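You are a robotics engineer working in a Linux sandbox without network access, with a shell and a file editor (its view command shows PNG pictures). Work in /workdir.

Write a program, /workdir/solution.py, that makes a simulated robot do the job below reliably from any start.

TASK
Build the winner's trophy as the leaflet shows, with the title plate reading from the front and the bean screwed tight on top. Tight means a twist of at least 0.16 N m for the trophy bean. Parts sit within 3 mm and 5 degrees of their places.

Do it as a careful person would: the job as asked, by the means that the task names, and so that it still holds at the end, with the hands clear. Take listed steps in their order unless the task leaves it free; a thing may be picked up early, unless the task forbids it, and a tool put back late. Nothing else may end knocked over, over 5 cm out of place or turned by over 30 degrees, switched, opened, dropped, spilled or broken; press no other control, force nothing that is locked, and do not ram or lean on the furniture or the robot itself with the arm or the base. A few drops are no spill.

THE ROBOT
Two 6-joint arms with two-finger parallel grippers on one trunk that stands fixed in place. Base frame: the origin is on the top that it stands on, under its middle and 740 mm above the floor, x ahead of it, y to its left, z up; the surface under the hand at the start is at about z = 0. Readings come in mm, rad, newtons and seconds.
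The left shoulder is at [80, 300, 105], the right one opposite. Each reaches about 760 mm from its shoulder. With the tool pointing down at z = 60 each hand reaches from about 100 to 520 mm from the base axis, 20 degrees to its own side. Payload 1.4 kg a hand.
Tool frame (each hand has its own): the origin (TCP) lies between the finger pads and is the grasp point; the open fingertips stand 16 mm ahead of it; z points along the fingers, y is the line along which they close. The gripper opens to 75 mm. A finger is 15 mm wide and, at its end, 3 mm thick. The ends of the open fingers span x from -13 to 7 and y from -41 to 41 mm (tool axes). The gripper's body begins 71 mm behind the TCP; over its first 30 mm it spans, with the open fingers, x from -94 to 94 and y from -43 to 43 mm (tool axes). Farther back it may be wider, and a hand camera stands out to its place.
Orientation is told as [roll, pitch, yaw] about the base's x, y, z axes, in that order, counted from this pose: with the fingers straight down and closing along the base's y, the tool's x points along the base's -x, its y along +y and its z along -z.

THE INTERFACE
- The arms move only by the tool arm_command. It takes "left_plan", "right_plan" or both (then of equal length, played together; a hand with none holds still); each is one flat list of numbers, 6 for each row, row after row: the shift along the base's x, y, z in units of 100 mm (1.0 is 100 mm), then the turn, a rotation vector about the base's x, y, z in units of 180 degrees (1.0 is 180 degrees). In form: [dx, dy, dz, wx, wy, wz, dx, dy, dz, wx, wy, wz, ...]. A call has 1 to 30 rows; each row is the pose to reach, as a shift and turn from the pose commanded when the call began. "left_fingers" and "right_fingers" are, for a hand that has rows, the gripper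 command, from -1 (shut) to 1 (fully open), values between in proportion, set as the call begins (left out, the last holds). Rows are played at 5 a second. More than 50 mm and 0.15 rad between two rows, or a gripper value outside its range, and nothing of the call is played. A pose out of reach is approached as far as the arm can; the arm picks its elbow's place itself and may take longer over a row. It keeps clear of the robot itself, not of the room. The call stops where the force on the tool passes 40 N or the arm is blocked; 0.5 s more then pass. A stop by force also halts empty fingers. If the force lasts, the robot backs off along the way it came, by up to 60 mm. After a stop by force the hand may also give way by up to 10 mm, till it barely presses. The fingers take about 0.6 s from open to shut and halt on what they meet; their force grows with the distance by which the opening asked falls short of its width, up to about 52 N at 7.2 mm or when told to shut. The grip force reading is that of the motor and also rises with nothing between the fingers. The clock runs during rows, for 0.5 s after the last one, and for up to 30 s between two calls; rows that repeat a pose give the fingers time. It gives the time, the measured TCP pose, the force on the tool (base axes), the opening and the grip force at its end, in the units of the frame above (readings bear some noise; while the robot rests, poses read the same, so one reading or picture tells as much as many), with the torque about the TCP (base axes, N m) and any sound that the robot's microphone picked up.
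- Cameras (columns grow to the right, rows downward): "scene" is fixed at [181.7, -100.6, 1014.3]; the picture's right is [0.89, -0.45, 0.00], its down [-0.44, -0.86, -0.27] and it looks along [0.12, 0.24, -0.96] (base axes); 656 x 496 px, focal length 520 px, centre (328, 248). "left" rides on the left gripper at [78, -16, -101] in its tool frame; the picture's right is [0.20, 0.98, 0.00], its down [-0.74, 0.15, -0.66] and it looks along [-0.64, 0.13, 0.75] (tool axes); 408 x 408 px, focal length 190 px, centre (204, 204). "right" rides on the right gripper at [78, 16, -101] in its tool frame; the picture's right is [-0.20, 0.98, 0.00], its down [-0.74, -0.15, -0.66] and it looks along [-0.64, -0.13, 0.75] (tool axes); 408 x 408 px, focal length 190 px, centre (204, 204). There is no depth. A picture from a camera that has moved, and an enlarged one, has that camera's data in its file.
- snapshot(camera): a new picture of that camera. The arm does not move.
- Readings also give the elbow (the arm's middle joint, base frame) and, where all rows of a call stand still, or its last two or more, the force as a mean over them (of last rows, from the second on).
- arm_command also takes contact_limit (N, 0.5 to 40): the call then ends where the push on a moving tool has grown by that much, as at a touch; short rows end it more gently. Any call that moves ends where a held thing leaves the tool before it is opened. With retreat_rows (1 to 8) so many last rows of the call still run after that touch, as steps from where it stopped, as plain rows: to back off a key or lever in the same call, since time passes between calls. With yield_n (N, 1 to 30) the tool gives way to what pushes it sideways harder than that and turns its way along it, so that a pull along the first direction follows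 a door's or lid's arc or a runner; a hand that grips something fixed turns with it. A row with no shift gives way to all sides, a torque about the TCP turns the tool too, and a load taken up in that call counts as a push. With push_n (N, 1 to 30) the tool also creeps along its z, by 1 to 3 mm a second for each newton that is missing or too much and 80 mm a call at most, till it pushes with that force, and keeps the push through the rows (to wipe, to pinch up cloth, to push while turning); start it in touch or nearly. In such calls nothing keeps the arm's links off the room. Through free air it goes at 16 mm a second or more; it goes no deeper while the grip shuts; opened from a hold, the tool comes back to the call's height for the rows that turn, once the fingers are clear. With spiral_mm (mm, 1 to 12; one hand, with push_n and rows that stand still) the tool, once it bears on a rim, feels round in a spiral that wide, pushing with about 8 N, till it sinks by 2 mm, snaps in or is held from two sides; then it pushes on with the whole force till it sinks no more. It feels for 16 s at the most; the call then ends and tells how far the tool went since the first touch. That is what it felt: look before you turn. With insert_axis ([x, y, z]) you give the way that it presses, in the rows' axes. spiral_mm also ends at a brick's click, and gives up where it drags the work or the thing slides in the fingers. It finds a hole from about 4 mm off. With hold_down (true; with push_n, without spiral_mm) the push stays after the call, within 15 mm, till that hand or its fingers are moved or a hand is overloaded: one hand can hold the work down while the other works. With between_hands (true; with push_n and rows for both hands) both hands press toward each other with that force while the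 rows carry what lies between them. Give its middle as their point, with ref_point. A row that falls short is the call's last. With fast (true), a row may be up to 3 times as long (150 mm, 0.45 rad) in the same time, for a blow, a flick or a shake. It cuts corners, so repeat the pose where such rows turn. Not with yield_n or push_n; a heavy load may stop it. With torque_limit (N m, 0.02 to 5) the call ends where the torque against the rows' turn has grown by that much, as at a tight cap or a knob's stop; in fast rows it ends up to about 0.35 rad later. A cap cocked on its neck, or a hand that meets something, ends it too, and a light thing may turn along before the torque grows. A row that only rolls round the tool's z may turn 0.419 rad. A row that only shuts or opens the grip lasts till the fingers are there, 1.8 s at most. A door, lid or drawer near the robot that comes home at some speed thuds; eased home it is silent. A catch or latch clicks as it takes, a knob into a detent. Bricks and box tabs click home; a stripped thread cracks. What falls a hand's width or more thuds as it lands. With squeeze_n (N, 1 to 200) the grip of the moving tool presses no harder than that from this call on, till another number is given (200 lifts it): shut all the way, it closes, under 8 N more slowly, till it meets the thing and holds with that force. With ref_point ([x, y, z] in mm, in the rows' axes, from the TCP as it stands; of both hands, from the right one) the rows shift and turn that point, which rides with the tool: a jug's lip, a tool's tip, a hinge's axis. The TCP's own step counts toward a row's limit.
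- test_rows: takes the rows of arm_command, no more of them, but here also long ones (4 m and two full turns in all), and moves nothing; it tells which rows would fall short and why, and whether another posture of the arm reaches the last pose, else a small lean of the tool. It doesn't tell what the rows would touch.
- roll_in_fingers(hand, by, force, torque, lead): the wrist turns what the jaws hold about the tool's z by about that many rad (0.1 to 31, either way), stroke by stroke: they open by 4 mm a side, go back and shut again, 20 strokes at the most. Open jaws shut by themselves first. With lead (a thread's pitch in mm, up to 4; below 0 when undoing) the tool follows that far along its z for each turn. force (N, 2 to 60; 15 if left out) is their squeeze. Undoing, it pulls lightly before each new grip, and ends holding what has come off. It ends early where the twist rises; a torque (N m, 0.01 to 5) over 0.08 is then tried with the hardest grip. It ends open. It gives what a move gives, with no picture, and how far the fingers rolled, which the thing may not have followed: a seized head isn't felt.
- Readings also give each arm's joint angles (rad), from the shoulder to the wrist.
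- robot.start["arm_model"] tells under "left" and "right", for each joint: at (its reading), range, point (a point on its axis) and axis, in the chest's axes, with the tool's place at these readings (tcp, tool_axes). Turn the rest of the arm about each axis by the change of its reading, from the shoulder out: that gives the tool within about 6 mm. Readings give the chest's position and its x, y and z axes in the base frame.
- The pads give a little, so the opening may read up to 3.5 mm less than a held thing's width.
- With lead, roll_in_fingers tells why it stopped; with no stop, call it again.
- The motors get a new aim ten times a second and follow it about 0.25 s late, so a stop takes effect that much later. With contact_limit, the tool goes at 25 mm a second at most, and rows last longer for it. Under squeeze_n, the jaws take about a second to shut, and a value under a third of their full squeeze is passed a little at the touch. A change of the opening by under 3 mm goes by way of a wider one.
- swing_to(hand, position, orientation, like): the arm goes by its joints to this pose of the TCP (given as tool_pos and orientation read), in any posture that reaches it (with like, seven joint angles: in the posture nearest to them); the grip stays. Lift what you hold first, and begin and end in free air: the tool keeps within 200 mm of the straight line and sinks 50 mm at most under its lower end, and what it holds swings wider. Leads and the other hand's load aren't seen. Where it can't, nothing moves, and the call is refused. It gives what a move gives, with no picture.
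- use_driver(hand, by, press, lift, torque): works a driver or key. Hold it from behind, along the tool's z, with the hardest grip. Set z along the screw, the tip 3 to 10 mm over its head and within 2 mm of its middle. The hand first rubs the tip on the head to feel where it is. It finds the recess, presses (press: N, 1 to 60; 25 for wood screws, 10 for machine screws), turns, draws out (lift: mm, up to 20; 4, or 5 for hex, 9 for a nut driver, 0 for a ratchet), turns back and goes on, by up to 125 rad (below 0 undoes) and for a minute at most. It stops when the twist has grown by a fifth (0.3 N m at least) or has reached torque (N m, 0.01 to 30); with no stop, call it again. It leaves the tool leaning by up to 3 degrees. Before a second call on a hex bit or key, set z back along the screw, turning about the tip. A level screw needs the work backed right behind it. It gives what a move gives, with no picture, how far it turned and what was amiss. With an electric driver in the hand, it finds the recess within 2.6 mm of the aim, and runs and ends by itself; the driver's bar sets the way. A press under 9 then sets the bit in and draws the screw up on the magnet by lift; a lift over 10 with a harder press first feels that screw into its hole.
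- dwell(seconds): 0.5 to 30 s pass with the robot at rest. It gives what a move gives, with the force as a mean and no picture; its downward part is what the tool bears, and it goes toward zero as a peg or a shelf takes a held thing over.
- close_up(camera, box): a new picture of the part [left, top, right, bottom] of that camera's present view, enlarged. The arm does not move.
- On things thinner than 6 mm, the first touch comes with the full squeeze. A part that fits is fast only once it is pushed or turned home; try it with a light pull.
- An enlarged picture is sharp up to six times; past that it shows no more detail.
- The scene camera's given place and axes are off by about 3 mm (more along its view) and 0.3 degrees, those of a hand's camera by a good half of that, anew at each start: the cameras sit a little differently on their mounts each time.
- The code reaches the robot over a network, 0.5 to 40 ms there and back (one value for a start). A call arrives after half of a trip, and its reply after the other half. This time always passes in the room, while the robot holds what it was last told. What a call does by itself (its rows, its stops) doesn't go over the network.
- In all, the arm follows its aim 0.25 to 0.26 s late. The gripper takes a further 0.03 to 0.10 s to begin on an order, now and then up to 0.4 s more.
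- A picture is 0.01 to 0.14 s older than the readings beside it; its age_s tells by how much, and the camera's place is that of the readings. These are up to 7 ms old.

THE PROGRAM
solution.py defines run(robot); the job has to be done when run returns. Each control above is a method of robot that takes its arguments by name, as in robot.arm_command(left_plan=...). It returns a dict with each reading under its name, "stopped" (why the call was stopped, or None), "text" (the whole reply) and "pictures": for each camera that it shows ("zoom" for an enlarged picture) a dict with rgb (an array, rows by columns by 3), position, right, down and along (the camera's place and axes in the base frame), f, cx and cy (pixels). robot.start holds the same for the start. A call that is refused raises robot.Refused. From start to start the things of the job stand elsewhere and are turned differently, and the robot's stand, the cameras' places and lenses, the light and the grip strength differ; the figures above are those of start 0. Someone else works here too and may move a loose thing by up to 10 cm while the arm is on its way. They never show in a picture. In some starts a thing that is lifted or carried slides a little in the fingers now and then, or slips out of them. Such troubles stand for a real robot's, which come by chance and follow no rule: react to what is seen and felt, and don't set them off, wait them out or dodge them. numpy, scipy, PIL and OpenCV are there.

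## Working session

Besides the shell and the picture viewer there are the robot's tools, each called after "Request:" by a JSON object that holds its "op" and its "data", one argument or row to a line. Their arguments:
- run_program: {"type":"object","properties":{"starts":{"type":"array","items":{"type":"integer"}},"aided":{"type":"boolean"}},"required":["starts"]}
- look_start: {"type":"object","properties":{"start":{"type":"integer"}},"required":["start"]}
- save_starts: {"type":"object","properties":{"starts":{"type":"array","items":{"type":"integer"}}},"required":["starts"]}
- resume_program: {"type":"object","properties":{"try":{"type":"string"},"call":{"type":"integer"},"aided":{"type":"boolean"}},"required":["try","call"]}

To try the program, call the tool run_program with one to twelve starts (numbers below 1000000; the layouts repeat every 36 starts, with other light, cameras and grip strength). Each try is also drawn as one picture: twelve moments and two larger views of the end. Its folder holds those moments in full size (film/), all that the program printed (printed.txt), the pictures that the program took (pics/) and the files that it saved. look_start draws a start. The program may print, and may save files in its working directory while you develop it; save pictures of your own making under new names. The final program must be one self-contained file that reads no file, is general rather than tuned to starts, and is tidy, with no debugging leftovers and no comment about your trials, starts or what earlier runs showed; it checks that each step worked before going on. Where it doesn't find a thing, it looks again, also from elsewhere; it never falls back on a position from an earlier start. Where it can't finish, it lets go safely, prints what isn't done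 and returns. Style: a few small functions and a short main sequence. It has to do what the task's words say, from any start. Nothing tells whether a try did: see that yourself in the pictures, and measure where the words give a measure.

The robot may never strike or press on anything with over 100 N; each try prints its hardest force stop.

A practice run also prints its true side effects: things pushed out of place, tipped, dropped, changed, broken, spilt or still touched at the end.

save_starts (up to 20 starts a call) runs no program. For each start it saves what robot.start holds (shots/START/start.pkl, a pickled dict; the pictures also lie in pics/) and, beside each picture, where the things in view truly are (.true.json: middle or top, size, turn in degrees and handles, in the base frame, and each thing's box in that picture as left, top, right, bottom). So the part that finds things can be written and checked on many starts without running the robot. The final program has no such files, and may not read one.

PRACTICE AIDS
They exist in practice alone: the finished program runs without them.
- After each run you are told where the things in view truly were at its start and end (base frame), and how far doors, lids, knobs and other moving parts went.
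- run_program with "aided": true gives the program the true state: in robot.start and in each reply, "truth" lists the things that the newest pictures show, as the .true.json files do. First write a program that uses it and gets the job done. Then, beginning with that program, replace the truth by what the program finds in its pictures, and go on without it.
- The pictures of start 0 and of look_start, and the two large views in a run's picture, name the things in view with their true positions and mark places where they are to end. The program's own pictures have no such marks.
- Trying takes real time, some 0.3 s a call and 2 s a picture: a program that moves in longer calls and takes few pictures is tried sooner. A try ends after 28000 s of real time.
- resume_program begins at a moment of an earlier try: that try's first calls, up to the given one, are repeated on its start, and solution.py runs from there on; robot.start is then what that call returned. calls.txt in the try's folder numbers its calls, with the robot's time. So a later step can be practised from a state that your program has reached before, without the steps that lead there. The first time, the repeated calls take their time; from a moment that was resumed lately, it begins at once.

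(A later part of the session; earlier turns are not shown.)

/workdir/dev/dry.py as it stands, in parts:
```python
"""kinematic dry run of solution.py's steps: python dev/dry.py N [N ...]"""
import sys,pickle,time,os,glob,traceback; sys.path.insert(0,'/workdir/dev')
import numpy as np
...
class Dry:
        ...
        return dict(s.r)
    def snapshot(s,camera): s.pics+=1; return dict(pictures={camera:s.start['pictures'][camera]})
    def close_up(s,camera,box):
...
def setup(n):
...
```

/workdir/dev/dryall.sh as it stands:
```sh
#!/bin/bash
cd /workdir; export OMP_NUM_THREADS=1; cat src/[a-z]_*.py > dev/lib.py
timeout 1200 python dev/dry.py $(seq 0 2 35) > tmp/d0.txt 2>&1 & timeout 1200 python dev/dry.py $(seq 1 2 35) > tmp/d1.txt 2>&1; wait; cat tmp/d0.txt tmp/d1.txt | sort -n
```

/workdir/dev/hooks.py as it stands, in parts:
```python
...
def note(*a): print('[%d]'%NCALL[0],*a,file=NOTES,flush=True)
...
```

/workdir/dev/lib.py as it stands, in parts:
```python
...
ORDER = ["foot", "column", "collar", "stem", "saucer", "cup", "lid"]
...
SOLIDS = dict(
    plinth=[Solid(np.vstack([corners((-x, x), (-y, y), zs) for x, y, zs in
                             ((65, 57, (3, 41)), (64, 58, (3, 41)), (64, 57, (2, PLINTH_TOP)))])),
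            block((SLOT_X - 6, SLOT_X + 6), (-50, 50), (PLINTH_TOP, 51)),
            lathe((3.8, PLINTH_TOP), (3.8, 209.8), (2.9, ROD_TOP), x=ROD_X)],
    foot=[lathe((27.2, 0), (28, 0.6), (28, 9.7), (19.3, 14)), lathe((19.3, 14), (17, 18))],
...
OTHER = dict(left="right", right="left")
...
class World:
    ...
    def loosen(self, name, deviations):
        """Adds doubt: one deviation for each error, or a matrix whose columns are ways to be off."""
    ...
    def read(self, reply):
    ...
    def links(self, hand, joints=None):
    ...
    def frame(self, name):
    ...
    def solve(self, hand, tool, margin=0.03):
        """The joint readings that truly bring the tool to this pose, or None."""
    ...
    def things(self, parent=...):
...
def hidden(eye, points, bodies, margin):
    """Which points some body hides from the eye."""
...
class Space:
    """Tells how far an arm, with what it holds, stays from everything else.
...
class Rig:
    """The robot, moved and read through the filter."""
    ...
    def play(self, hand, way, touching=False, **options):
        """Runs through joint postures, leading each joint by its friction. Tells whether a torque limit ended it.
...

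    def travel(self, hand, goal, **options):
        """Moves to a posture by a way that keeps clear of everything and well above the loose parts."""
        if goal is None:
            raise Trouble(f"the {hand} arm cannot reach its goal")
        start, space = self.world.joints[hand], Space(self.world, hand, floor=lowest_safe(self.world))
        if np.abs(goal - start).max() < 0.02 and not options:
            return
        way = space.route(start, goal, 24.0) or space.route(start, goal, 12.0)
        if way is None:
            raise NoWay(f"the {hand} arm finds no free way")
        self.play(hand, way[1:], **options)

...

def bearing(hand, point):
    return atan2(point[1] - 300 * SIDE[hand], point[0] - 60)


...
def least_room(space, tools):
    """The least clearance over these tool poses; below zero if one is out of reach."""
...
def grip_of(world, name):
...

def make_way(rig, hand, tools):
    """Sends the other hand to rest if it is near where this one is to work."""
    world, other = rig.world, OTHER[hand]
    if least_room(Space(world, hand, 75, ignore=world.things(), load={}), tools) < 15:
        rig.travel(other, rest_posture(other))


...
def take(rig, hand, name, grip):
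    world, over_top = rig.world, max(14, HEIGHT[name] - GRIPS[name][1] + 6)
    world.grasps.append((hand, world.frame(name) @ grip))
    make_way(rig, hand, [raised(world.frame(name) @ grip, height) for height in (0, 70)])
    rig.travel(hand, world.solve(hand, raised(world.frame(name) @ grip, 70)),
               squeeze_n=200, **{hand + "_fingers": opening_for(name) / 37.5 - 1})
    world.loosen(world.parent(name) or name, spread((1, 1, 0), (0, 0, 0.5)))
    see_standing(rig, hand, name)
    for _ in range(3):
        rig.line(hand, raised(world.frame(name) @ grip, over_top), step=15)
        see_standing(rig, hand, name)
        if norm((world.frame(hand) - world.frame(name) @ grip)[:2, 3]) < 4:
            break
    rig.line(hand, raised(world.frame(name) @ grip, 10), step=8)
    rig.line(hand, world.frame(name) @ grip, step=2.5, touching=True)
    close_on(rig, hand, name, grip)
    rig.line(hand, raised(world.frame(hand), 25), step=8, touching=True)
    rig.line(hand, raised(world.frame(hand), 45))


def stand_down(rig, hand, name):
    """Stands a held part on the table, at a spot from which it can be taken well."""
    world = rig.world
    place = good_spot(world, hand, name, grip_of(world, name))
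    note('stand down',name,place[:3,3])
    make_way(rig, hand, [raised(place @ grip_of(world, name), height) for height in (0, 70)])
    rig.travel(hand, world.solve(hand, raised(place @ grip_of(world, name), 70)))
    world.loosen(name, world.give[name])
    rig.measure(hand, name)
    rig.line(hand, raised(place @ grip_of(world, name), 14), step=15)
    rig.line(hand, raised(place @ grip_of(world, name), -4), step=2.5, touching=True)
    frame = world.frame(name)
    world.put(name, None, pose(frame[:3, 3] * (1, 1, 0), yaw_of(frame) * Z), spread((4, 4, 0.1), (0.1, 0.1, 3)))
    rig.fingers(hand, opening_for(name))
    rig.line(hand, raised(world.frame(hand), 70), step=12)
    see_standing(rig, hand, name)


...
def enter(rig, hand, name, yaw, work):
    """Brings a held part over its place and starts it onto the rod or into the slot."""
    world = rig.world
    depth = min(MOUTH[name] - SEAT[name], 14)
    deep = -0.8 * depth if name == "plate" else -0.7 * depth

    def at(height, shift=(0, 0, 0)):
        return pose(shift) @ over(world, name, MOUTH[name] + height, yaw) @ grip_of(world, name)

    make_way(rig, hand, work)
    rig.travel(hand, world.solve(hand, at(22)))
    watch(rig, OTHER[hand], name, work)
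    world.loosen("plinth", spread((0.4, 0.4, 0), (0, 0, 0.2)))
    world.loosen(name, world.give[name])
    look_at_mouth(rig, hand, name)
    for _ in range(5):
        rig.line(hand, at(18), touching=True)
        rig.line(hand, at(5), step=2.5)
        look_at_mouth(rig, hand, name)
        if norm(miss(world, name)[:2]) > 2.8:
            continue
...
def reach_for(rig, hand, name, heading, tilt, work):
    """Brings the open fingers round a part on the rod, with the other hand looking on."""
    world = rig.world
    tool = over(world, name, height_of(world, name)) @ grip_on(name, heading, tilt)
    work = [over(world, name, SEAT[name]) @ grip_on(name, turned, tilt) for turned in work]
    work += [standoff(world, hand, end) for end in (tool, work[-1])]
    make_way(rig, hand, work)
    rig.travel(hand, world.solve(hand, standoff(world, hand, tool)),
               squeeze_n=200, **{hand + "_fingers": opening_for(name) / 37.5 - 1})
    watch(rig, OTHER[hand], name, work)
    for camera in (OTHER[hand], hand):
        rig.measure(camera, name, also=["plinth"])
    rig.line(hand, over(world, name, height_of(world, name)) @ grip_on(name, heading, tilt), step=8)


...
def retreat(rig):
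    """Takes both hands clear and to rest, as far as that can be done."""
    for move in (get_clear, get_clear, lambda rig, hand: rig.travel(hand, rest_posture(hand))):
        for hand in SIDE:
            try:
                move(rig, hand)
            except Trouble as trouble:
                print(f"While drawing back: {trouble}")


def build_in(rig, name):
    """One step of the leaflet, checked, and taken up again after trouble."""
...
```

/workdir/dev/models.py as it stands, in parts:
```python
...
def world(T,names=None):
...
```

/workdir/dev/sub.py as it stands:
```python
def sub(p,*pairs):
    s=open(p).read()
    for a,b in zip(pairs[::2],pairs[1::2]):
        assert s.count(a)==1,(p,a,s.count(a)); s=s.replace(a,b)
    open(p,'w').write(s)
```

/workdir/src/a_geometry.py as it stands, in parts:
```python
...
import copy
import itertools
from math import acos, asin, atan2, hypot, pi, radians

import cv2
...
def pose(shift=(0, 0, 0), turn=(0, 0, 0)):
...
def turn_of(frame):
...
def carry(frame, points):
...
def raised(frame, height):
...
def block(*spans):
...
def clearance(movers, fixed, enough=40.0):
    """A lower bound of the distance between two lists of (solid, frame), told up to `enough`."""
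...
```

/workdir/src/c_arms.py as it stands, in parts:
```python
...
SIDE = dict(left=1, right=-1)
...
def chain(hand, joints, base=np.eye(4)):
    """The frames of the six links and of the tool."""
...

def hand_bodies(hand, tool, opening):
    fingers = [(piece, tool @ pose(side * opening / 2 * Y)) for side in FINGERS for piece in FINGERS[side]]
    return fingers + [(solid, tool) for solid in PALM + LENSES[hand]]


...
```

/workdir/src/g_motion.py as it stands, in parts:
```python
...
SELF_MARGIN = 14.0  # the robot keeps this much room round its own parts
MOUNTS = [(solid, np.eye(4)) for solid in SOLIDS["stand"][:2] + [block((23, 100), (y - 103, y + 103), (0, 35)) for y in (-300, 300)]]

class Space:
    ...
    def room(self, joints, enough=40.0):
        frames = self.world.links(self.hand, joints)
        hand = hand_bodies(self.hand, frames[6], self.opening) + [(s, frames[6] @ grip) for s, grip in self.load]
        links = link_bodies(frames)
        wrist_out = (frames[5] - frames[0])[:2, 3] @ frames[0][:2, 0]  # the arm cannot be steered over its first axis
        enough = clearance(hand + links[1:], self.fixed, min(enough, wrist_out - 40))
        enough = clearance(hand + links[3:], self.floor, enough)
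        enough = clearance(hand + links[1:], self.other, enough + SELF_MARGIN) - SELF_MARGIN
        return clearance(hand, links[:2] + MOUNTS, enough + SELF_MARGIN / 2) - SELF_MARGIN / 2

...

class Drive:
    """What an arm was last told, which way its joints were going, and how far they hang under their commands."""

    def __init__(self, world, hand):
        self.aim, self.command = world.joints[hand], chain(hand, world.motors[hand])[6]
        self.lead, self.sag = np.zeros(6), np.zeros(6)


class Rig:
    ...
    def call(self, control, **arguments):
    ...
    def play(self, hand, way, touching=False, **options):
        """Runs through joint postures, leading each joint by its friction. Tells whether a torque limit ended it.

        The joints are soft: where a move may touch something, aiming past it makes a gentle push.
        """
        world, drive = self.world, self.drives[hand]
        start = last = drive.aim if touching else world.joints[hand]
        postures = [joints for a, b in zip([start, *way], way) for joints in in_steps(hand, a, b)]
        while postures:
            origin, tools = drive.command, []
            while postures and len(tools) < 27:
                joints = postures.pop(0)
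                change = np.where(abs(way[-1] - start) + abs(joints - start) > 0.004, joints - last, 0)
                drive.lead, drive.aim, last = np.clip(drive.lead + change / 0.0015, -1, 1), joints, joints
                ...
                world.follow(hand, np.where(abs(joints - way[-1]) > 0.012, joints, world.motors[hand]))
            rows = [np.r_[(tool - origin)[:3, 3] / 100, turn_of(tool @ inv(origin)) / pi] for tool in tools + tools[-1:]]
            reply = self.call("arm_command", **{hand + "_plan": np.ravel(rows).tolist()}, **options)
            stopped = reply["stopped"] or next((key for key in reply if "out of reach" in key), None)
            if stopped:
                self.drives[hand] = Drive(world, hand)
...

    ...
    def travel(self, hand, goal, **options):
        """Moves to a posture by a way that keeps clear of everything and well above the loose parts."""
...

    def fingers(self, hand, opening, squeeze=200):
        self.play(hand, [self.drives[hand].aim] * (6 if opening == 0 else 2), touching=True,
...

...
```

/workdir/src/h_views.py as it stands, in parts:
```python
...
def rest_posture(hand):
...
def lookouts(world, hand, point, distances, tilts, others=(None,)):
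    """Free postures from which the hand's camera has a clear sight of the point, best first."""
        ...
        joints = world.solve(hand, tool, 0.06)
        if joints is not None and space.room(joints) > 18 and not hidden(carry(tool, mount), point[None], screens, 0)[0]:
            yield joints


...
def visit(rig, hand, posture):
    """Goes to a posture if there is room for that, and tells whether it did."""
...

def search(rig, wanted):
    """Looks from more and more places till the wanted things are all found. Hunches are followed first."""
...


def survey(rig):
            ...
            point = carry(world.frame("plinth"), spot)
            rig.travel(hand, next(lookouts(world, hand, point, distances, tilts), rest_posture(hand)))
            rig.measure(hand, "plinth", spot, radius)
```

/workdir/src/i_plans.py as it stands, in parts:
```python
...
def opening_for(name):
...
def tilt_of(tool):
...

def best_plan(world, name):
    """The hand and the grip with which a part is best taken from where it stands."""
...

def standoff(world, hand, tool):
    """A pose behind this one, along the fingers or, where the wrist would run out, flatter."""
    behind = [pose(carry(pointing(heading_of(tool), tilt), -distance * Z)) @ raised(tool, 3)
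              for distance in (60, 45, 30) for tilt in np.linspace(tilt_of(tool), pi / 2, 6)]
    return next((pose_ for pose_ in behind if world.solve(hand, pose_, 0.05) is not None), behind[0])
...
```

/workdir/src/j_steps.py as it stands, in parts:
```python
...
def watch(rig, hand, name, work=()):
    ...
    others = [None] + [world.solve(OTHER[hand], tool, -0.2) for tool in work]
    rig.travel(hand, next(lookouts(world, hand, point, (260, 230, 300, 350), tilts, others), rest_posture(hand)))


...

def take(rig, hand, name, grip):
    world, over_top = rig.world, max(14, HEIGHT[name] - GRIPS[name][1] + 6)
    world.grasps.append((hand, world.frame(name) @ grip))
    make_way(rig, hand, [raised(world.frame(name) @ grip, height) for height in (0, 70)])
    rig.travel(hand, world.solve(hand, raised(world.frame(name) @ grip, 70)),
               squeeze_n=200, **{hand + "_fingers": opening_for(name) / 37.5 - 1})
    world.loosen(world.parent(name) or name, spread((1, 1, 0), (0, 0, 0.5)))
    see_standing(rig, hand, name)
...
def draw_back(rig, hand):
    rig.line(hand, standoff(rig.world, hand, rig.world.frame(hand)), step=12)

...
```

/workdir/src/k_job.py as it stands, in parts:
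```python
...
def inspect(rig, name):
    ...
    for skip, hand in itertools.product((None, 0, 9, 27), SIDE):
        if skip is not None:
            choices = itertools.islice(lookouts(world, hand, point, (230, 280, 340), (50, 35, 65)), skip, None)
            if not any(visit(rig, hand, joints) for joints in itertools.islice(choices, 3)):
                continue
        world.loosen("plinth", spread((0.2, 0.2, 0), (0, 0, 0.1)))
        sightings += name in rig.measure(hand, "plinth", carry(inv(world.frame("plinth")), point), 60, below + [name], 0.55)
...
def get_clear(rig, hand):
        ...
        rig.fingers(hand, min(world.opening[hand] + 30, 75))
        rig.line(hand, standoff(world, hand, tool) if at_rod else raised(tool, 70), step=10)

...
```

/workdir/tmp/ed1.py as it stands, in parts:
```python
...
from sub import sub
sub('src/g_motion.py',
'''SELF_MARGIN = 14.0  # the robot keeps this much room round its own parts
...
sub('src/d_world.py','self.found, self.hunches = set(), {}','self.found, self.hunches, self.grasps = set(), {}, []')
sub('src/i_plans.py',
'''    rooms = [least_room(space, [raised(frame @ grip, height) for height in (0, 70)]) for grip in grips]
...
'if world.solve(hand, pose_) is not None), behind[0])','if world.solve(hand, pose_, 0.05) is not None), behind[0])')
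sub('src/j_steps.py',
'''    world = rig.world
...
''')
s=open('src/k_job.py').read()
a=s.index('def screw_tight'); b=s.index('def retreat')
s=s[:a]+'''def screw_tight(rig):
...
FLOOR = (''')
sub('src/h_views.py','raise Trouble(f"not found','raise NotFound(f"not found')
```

```bash
cd /workdir && cat > tmp/ed2.py <<'EOF'
import sys; sys.path.insert(0,'/workdir/dev')
from sub import sub
sub('src/a_geometry.py','import itertools\n','import itertools\nimport re\n')
sub('src/c_arms.py','def hand_bodies(','''def wrist_out(frames):
    """How far the wrist is in front of the arm's first axis, over which it cannot be steered."""
    return (frames[5] - frames[0])[:2, 3] @ frames[0][:2, 0]


def hand_bodies(''')
sub('src/g_motion.py',
'''MOUNTS = [(solid, np.eye(4)) for solid in SOLIDS["stand"][:2] + [block((23, 100), (y - 103, y + 103), (0, 35)) for y in (-300, 300)]]''',
'''MOUNTS = [(block((33, 90), (-93, 93), (0, 25)), pose(300 * side * Y)) for side in SIDE.values()]''',
'''        wrist_out = (frames[5] - frames[0])[:2, 3] @ frames[0][:2, 0]  # the arm cannot be steered over its first axis
        enough = clearance(hand + links[1:], self.fixed, min(enough, wrist_out - 40))
''','''        enough = clearance(hand + links[1:], self.fixed, min(enough, wrist_out(frames) - 40))
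''',
'''class Drive:''','''def rows_for(hand, origin, tools):
    rows = [np.r_[(tool - origin)[:3, 3] / 100, turn_of(tool @ inv(origin)) / pi] for tool in tools]
    return {hand + "_plan": np.ravel(rows).tolist()}


class Drive:''',
'''            rows = [np.r_[(tool - origin)[:3, 3] / 100, turn_of(tool @ inv(origin)) / pi] for tool in tools + tools[-1:]]
            reply = self.call("arm_command", **{hand + "_plan": np.ravel(rows).tolist()}, **options)
''','''            reply = self.call("arm_command", **rows_for(hand, origin, tools + tools[-1:]), **options)
''',
'''    def fingers(self''','''    def allows(self, hand, *tools):
        """Asks the robot whether its own body lets the tool come through these poses to the last."""
        start, postures = self.world.joints[hand], [self.world.solve(hand, tool, -1) for tool in tools]
        if any(joints is None for joints in postures):
            return False
        postures = [start + (postures[0] - start) * t for t in np.arange(1, 11) / 11] + postures
        rows = rows_for(hand, self.drives[hand].command, [chain(hand, joints)[6] for joints in postures])
        short = self.call("test_rows", **rows).get(hand + " hand would fall short", "")
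        return str(len(postures)) not in re.findall(r"\\d+", short.split("(")[0])

    def fingers(self''')
sub('src/h_views.py',
'''        if joints is not None and space.room(joints) > 18 and not hidden(carry(tool, mount), point[None], screens, 0)[0]:
            yield joints''',
'''        if joints is not None and wrist_out(chain(hand, joints)) > 100 and space.room(joints) > 18:
            if not hidden(carry(tool, mount), point[None], screens, 0)[0]:
                yield joints''',
'''def search(rig''','''def visit_any(rig, hand, postures):
    return any(visit(rig, hand, joints) for joints in itertools.islice(postures, 4))


def search(rig''',
'''            rig.travel(hand, next(lookouts(world, hand, point, distances, tilts), rest_posture(hand)))
''','''            visit_any(rig, hand, lookouts(world, hand, point, distances, tilts))
''')
sub('src/i_plans.py','< 0.3\n','< 0.2\n',
'''def standoff(world, hand, tool):''','''def standoff(world, hand, tool, distances=(60,)):''',
'for distance in (60, 45, 30) for','for distance in distances for')
sub('src/j_steps.py',
'''    rig.travel(hand, next(lookouts(world, hand, point, (260, 230, 300, 350), tilts, others), rest_posture(hand)))
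''','''    if not visit_any(rig, hand, lookouts(world, hand, point, (260, 230, 300, 350), tilts, others)):
        rig.travel(hand, rest_posture(hand))
''',
'''def take(rig, hand, name, grip):''','''def choose_grip(rig, name):
    """The best hand and grip of those that the robot itself allows."""
    while True:
        hand, grip = best_plan(rig.world, name)
        tool = rig.world.frame(name) @ grip
        rig.world.grasps.append((hand, tool))
        rig.fingers(hand, opening_for(name))
        if rig.allows(hand, raised(tool, 70), raised(tool, 25), raised(tool, -5)):
            return hand, grip
        note('refused',name,hand,tilt_of(grip)*57.3)
        rig.world.grasps.append((hand, tool))


def take(rig, hand, name, grip):''',
'''    world.grasps.append((hand, world.frame(name) @ grip))
''','',
'''grip, 70)),
               squeeze_n=200, **{hand + "_fingers": opening_for(name) / 37.5 - 1})
    world.loosen(world.parent''','''grip, 70)))
    world.loosen(world.parent''',
'rig.world.frame(hand)), step=12)','rig.world.frame(hand), (60, 45, 30)), step=12)')
sub('src/k_job.py','best_plan(world, name)','choose_grip(rig, name)',
'''        if skip is not None:
            choices = itertools.islice(lookouts(world, hand, point, (230, 280, 340), (50, 35, 65)), skip, None)
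            if not any(visit(rig, hand, joints) for joints in itertools.islice(choices, 3)):
                continue
''','''        choices = itertools.islice(lookouts(world, hand, point, (230, 280, 340), (50, 35, 65)), skip, None)
        if skip is not None and not visit_any(rig, hand, choices):
            continue
''','standoff(world, hand, tool) if','standoff(world, hand, tool, (60, 45, 30)) if')
sub('dev/dry.py','    def snapshot(','    def test_rows(s,**k): return {}\n    def snapshot(')
EOF
python tmp/ed2.py && tail -c 700 runs/033*/printed.txt && dev/dryall.sh | sed 's/FAIL:[a-z]*:unknown@//g' | cut -c1-330
```

```text
30:[12t50] -8l28:[12t42] -9r-15:[12t50] -9r0:[12t50] -9r0:[11,12t33] 
31 saucer: 4r-24:ok 0r-24:ok -5r-24:ok -5r-24:ok -6r-15:ok -7r-30:ok -7r-30:ok -7r-15:ok -8r-24:ok -9r-24:ok -12r-15:ok -12r-15:ok -13r-24:[12t6] -14r-24:ok -16r0:ok -16r0:ok -16r0:[12t49] -16r0:[12t42] -17r15:[12t60] -17r15:[12t62] -17r-15:[12t19] -17r-15:[12t30] -17r-30:[12t25] -17r-30:ok -17r-24:[12t6] -18r0:[12t44] 
(['stopped', 'text', 'right hand would fall short', 'pictures'], "right hand would fall short: row 12 (row 12: the arm would meet the robot's body; short by 44.0 mm and 0.0 rad; no clear posture reaches the last pose from here; it does with the tool turned by [-0.209, 0.157, 0.0] rad about the base axes)")
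0 sim 436s calls 232 pics 103 cpu 24s visit:plate tight:foot/1(plinth,take,start -5 end 40) visit:foot visit:column visit:collar visit:stem visit:saucer visit:cup cupturn-90 visit:lid visit:bean
1 sim 374s calls 195 pics 83 cpu 17s visit:plate  visit:column visit:collar visit:stem visit:saucer visit:cup visit:lid visit:bean
2 sim 437s calls 238 pics 109 cpu 27s visit:plate tight:foot/3(plinth,take,start -5 end 40) visit:foot visit:column visit:collar visit:stem visit:saucer visit:cup cupturn145 cupturn19 visit:lid visit:bean
3 sim 460s calls 242 pics 105 cpu 26s visit:plate visit:foot visit:column visit:collar visit:stem visit:saucer visit:cup cupturn-150 cupturn-36 visit:lid visit:bean
4 sim 411s calls 219 pics 94 cpu 19s visit:plate visit:foot visit:column visit:collar visit:stem visit:saucer visit:cup visit:lid visit:bean
5 sim 421s calls 220 pics 95 cpu 23s visit:plate visit:foot visit:column visit:collar visit:stem visit:saucer visit:cup visit:lid visit:bean
6 sim 479s calls 241 pics 104 cpu 29s visit:plate tight:foot/-0(plinth,take,start -4 end 40) visit:foot high:foot/24 visit:column visit:collar visit:stem visit:saucer visit:cup cupturn99 cupturn7 visit:lid visit:bean
7 sim 428s calls 222 pics 98 cpu 21s visit:plate visit:foot visit:column visit:collar visit:stem visit:saucer visit:cup visit:lid visit:bean
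8 sim 340s calls 177 pics 79 cpu 17s visit:plate visit:foot visit:column visit:collar visit:stem visit:saucer visit:cup visit:lid 
9 sim 411s calls 214 pics 91 cpu 30s visit:plate tight:foot/-2(plinth,take,start -4 end 31) visit:foot visit:column visit:collar visit:stem visit:saucer visit:cup visit:lid visit:bean
10 sim 433s calls 222 pics 94 cpu 26s visit:plate P:Trouble with the foot: the right arm finds no free way visit:foot visit:column visit:collar visit:stem visit:saucer visit:cup visit:lid visit:bean
11 sim 410s calls 217 pics 92 cpu 30s visit:plate tight:foot/-4(plinth,take,start -4 end 40) visit:foot high:foot/66 visit:column high:column/48 visit:collar high:collar/14 visit:stem visit:saucer visit:cup visit:lid visit:bean
12 sim 427s calls 220 pics 96 cpu 21s visit:plate visit:foot visit:column visit:collar visit:stem visit:saucer visit:cup visit:lid visit:bean
13 sim 416s calls 219 pics 95 cpu 21s visit:plate tight:foot/4(plinth,take,start -5 end 36) visit:foot visit:column visit:collar visit:stem visit:saucer visit:cup visit:lid visit:bean
14 sim 429s calls 229 pics 98 cpu 22s visit:plate visit:foot visit:column visit:collar visit:stem visit:saucer visit:cup relay:lid visit:lid visit:bean
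15 sim 419s calls 221 pics 95 cpu 22s visit:plate visit:foot visit:column visit:collar visit:stem visit:saucer visit:cup visit:lid visit:bean
16 sim 420s calls 220 pics 95 cpu 23s visit:plate visit:foot visit:column visit:collar visit:stem visit:saucer visit:cup visit:lid visit:bean
17 sim 434s calls 221 pics 94 cpu 21s visit:plate visit:foot visit:column visit:collar visit:stem visit:saucer visit:cup visit:lid visit:bean
18 sim 423s calls 220 pics 95 cpu 24s visit:plate P:Trouble with the foot: the right arm finds no free way visit:foot visit:column visit:collar visit:stem visit:saucer visit:cup visit:lid visit:bean
19 sim 467s calls 243 pics 110 cpu 31s visit:plate visit:foot visit:column visit:collar visit:stem visit:saucer visit:cup cupturn169 cupturn43 visit:lid visit:bean
20 sim 435s calls 230 pics 97 cpu 21s visit:plate visit:foot visit:column visit:collar visit:stem visit:saucer visit:cup cupturn112 visit:lid visit:bean
21 sim 419s calls 221 pics 96 cpu 27s visit:plate P:Trouble with the foot: the right arm finds no free way visit:foot visit:column visit:collar visit:stem visit:saucer visit:cup visit:lid visit:bean
22 sim 437s calls 223 pics 92 cpu 20s visit:plate relay:foot visit:foot visit:column visit:collar  visit:saucer visit:cup visit:lid relay:bean visit:bean
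23 sim 425s calls 232 pics 99 cpu 20s visit:plate relay:foot visit:foot visit:column visit:collar visit:stem visit:saucer visit:cup visit:lid visit:bean
24 sim 414s calls 219 pics 94 cpu 21s visit:plate visit:foot visit:column visit:collar visit:stem visit:saucer visit:cup visit:lid visit:bean
25 sim 454s calls 235 pics 101 cpu 20s visit:plate tight:foot/-1(plinth,take,start -5 end 40) visit:foot visit:column visit:collar visit:stem visit:saucer visit:cup cupturn116 visit:lid visit:bean
26 sim 440s calls 228 pics 97 cpu 22s visit:plate tight:foot/3(plinth,take,start -4 end 40) visit:foot visit:column visit:collar visit:stem visit:saucer visit:cup cupturn-103 visit:lid visit:bean
27 sim 483s calls 248 pics 113 cpu 31s visit:plate visit:foot visit:column visit:collar visit:stem visit:saucer visit:cup cupturn136 cupturn16 visit:lid visit:bean
28 sim 434s calls 222 pics 95 cpu 19s visit:plate visit:foot visit:column visit:collar visit:stem visit:saucer visit:cup visit:lid visit:bean
29 sim 434s calls 231 pics 97 cpu 16s visit:plate visit:foot visit:column visit:collar visit:stem visit:saucer visit:cup visit:lid relay:bean visit:bean
30 sim 458s calls 230 pics 98 cpu 34s visit:plate tight:foot/4(plinth,take,start -4 end 40) visit:foot high:foot/24 visit:column P:Trouble with the collar: the left arm finds no free way visit:collar visit:stem visit:saucer visit:cup cupturn70 visit:lid visit:bean
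31 sim 433s calls 232 pics 99 cpu 20s visit:plate tight:foot/5(plinth,take,start -5 end 40) visit:foot visit:column visit:collar visit:stem relay:saucer tight:saucer/0(self,stand_down,start -10 end 28) visit:saucer visit:cup visit:lid visit:bean
32 sim 415s calls 220 pics 95 cpu 23s visit:plate P:Trouble with the foot: the right arm finds no free way visit:foot visit:column visit:collar visit:stem visit:saucer visit:cup visit:lid visit:bean
33 sim 485s calls 257 pics 114 cpu 28s visit:plate relay:foot visit:foot visit:column visit:collar visit:stem visit:saucer visit:cup cupturn-169 cupturn-43 visit:lid visit:bean
34 sim 420s calls 220 pics 94 cpu 19s visit:plate visit:foot visit:column visit:collar visit:stem visit:saucer visit:cup visit:lid visit:bean
35 sim 450s calls 231 pics 84 cpu 26s visit:plate relay:foot visit:column visit:collar visit:stem visit:saucer visit:cup visit:lid visit:bean
```

```bash
cd /workdir && cat > tmp/ed3.py <<'EOF'
import sys; sys.path.insert(0,'/workdir/dev')
from sub import sub
sub('src/j_steps.py','''def choose_grip(rig, name):''','''def open_for(rig, hand, name):
    """Opens the fingers for a part, at rest if they have no room for that here."""
    if Space(rig.world, hand, opening_for(name)).room(rig.world.joints[hand]) < 3:
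        rig.travel(hand, rest_posture(hand))
    rig.fingers(hand, opening_for(name))


def choose_grip(rig, name):''',
'''        rig.fingers(hand, opening_for(name))
        if rig.allows''','''        open_for(rig, hand, name)
        if rig.allows''',
'''    rig.travel(hand, world.solve(hand, standoff(world, hand, tool)),
               squeeze_n=200, **{hand + "_fingers": opening_for(name) / 37.5 - 1})
''','''    open_for(rig, hand, name)
    rig.travel(hand, world.solve(hand, standoff(world, hand, tool)))
''')
sub('src/g_motion.py','def travel(self, hand, goal, **options):','def travel(self, hand, goal):',' < 0.02 and not options:',' < 0.02:','self.play(hand, way[1:], **options)','self.play(hand, way[1:])')
EOF
python tmp/ed3.py; cat src/[a-z]_*.py > dev/lib.py; cat > tmp/t.py <<'EOF'
import sys; sys.argv=['x']; __name__='x'
exec(open('/workdir/dev/dry.py').read())
_t=Rig.travel
def travel(s,hand,goal):
    try: _t(s,hand,goal)
    except NoWay:
        w=s.world; sp=Space(w,hand,floor=50); print('NOWAY',hand,sys._getframe(1).f_code.co_name,w.joints[hand],goal,'other',w.joints[OTHER[hand]],sp.room(w.joints[hand]),sp.room(goal),w.frame(hand)[:3,3],w.frame(OTHER[hand])[:3,3],w.links(hand,goal)[6][:3,3],w.frame('plinth')[:3,3]); raise
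Rig.travel=travel
for n in (10,18,21,30):
    r,rig=setup(n)
    for name in ['plate']+ORDER[:3]: build_in(rig,name)
EOF
OMP_NUM_THREADS=1 python tmp/t.py
```

```text
NOWAY right take [ 2.05 -0.55  1.98  1.39 -0.73  1.11] [ 0.54  0.09  1.93  0.52  0.18 -0.26] other [-1.17  0.18  1.54  1.24 -0.07  0.4 ] 40.0 22.85681929936643 [  55.64 -113.73  203.2 ] [190.29   8.93 139.07] [383.1  -84.48  88.92] [240.   0.   0.]
NOWAY right take [ 1.63 -0.63  2.13  1.16 -0.65  0.87] [-0.51 -0.43  2.33  0.89 -0.52  0.95] other [-1.1   0.46  1.17  1.34 -0.08  0.46] 28.038136798876437 22.856822909798197 [ 122.67 -111.89  178.43] [240.29 -41.02 139.55] [ 222.87 -450.06   88.92] [290. -50.   0.]
NOWAY right take [ 1.64 -0.62  2.13  1.16 -0.66  0.88] [-0.73 -0.31  2.29  0.54 -0.    0.  ] other [-1.1   0.46  1.17  1.34 -0.08  0.46] 27.87254345215179 22.856822018033967 [ 122.34 -111.35  178.47] [240.02 -41.16 139.54] [ 275.57 -493.04   88.92] [290. -50.   0.]
NOWAY left take [-0.95 -0.71  2.51  0.91  0.93 -1.05] [-0.02  0.38  1.51  1.36 -0.6   1.79] other [ 1.22 -0.17  1.54  0.71 -0.06  0.03] 17.101319642157385 22.85681984121365 [245.73 231.12 112.63] [201.46  65.02 311.6 ] [410.2  233.82  88.92] [291. 250.   0.]
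```

```bash
cd /workdir && cat > tmp/ed4.py <<'EOF'
import sys; sys.path.insert(0,'/workdir/dev')
from sub import sub
sub('src/j_steps.py','''def make_way(rig, hand, tools):
    """Sends the other hand to rest if it is near where this one is to work."""
    world, other = rig.world, OTHER[hand]
    if least_room(Space(world, hand, 75, ignore=world.things(), load={}), tools) < 15:
        rig.travel(other, rest_posture(other))
''','''def approach(rig, hand, tool, work):
    """Takes a hand to a pose. The other goes to rest first if it is in the way, or near where this one is to work."""
    world, other = rig.world, OTHER[hand]
    if least_room(Space(world, hand, 75, ignore=world.things(), load={}), [tool, *work]) > 15:
        with contextlib.suppress(NoWay):
            return rig.travel(hand, world.solve(hand, tool))
    rig.travel(other, rest_posture(other))
    rig.travel(hand, world.solve(hand, tool))
''',
'''    make_way(rig, hand, [raised(world.frame(name) @ grip, height) for height in (0, 70)])
    rig.travel(hand, world.solve(hand, raised(world.frame(name) @ grip, 70)))
''','''    approach(rig, hand, raised(world.frame(name) @ grip, 70), [world.frame(name) @ grip])
''',
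'''    make_way(rig, hand, [raised(place @ grip_of(world, name), height) for height in (0, 70)])
    rig.travel(hand, world.solve(hand, raised(place @ grip_of(world, name), 70)))
''','''    approach(rig, hand, raised(place @ grip_of(world, name), 70), [place @ grip_of(world, name)])
''',
'''    make_way(rig, hand, work)
    rig.travel(hand, world.solve(hand, at(22)))
''','''    approach(rig, hand, at(22), work)
''',
'''    make_way(rig, hand, work)
    open_for(rig, hand, name)
    rig.travel(hand, world.solve(hand, standoff(world, hand, tool)))
''','''    open_for(rig, hand, name)
    approach(rig, hand, standoff(world, hand, tool), work)
''')
sub('src/k_job.py','''    for move in (get_clear, get_clear, lambda rig, hand: rig.travel(hand, rest_posture(hand))):
''','''    for move in (get_clear, get_clear, go_to_rest, go_to_rest):
''')
sub('src/h_views.py','''def bearing(''','''def go_to_rest(rig, hand):
    rig.travel(hand, rest_posture(hand))


def bearing(''')
import re
for f in ('src/h_views.py','src/j_steps.py'):
    s=open(f).read(); s=re.sub(r'rig\.travel\((\w+), rest_posture\(\1\)\)',r'go_to_rest(rig, \1)',s); s=s.replace('def go_to_rest(rig, hand):\n    go_to_rest(rig, hand)','def go_to_rest(rig, hand):\n    rig.travel(hand, rest_posture(hand))'); open(f,'w').write(s)
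EOF
python tmp/ed4.py; cat src/[a-z]_*.py > dev/lib.py; export OMP_NUM_THREADS=1; (python dev/dry.py 0 10 18 21 > tmp/d0.txt & python dev/dry.py 9 30 31 19 > tmp/d1.txt; wait); cat tmp/d0.txt tmp/d1.txt | sed 's/visit:[a-z]* *//g'; dev/build.sh dev/hooks.py dev/full.py
```

```text
0 sim 447s calls 236 pics 103 cpu 22s cupturn-90 
10 sim 428s calls 221 pics 94 cpu 21s 
18 sim 421s calls 220 pics 95 cpu 19s 
21 sim 416s calls 220 pics 96 cpu 20s 
9 sim 419s calls 216 pics 91 cpu 25s 
30 sim 458s calls 231 pics 98 cpu 30s high:foot/24 cupturn70 
31 sim 443s calls 234 pics 99 cpu 16s relay:saucer tight:saucer/0(self,approach,start -10 end 28) 
19 sim 470s calls 246 pics 110 cpu 25s cupturn169 cupturn43 
```

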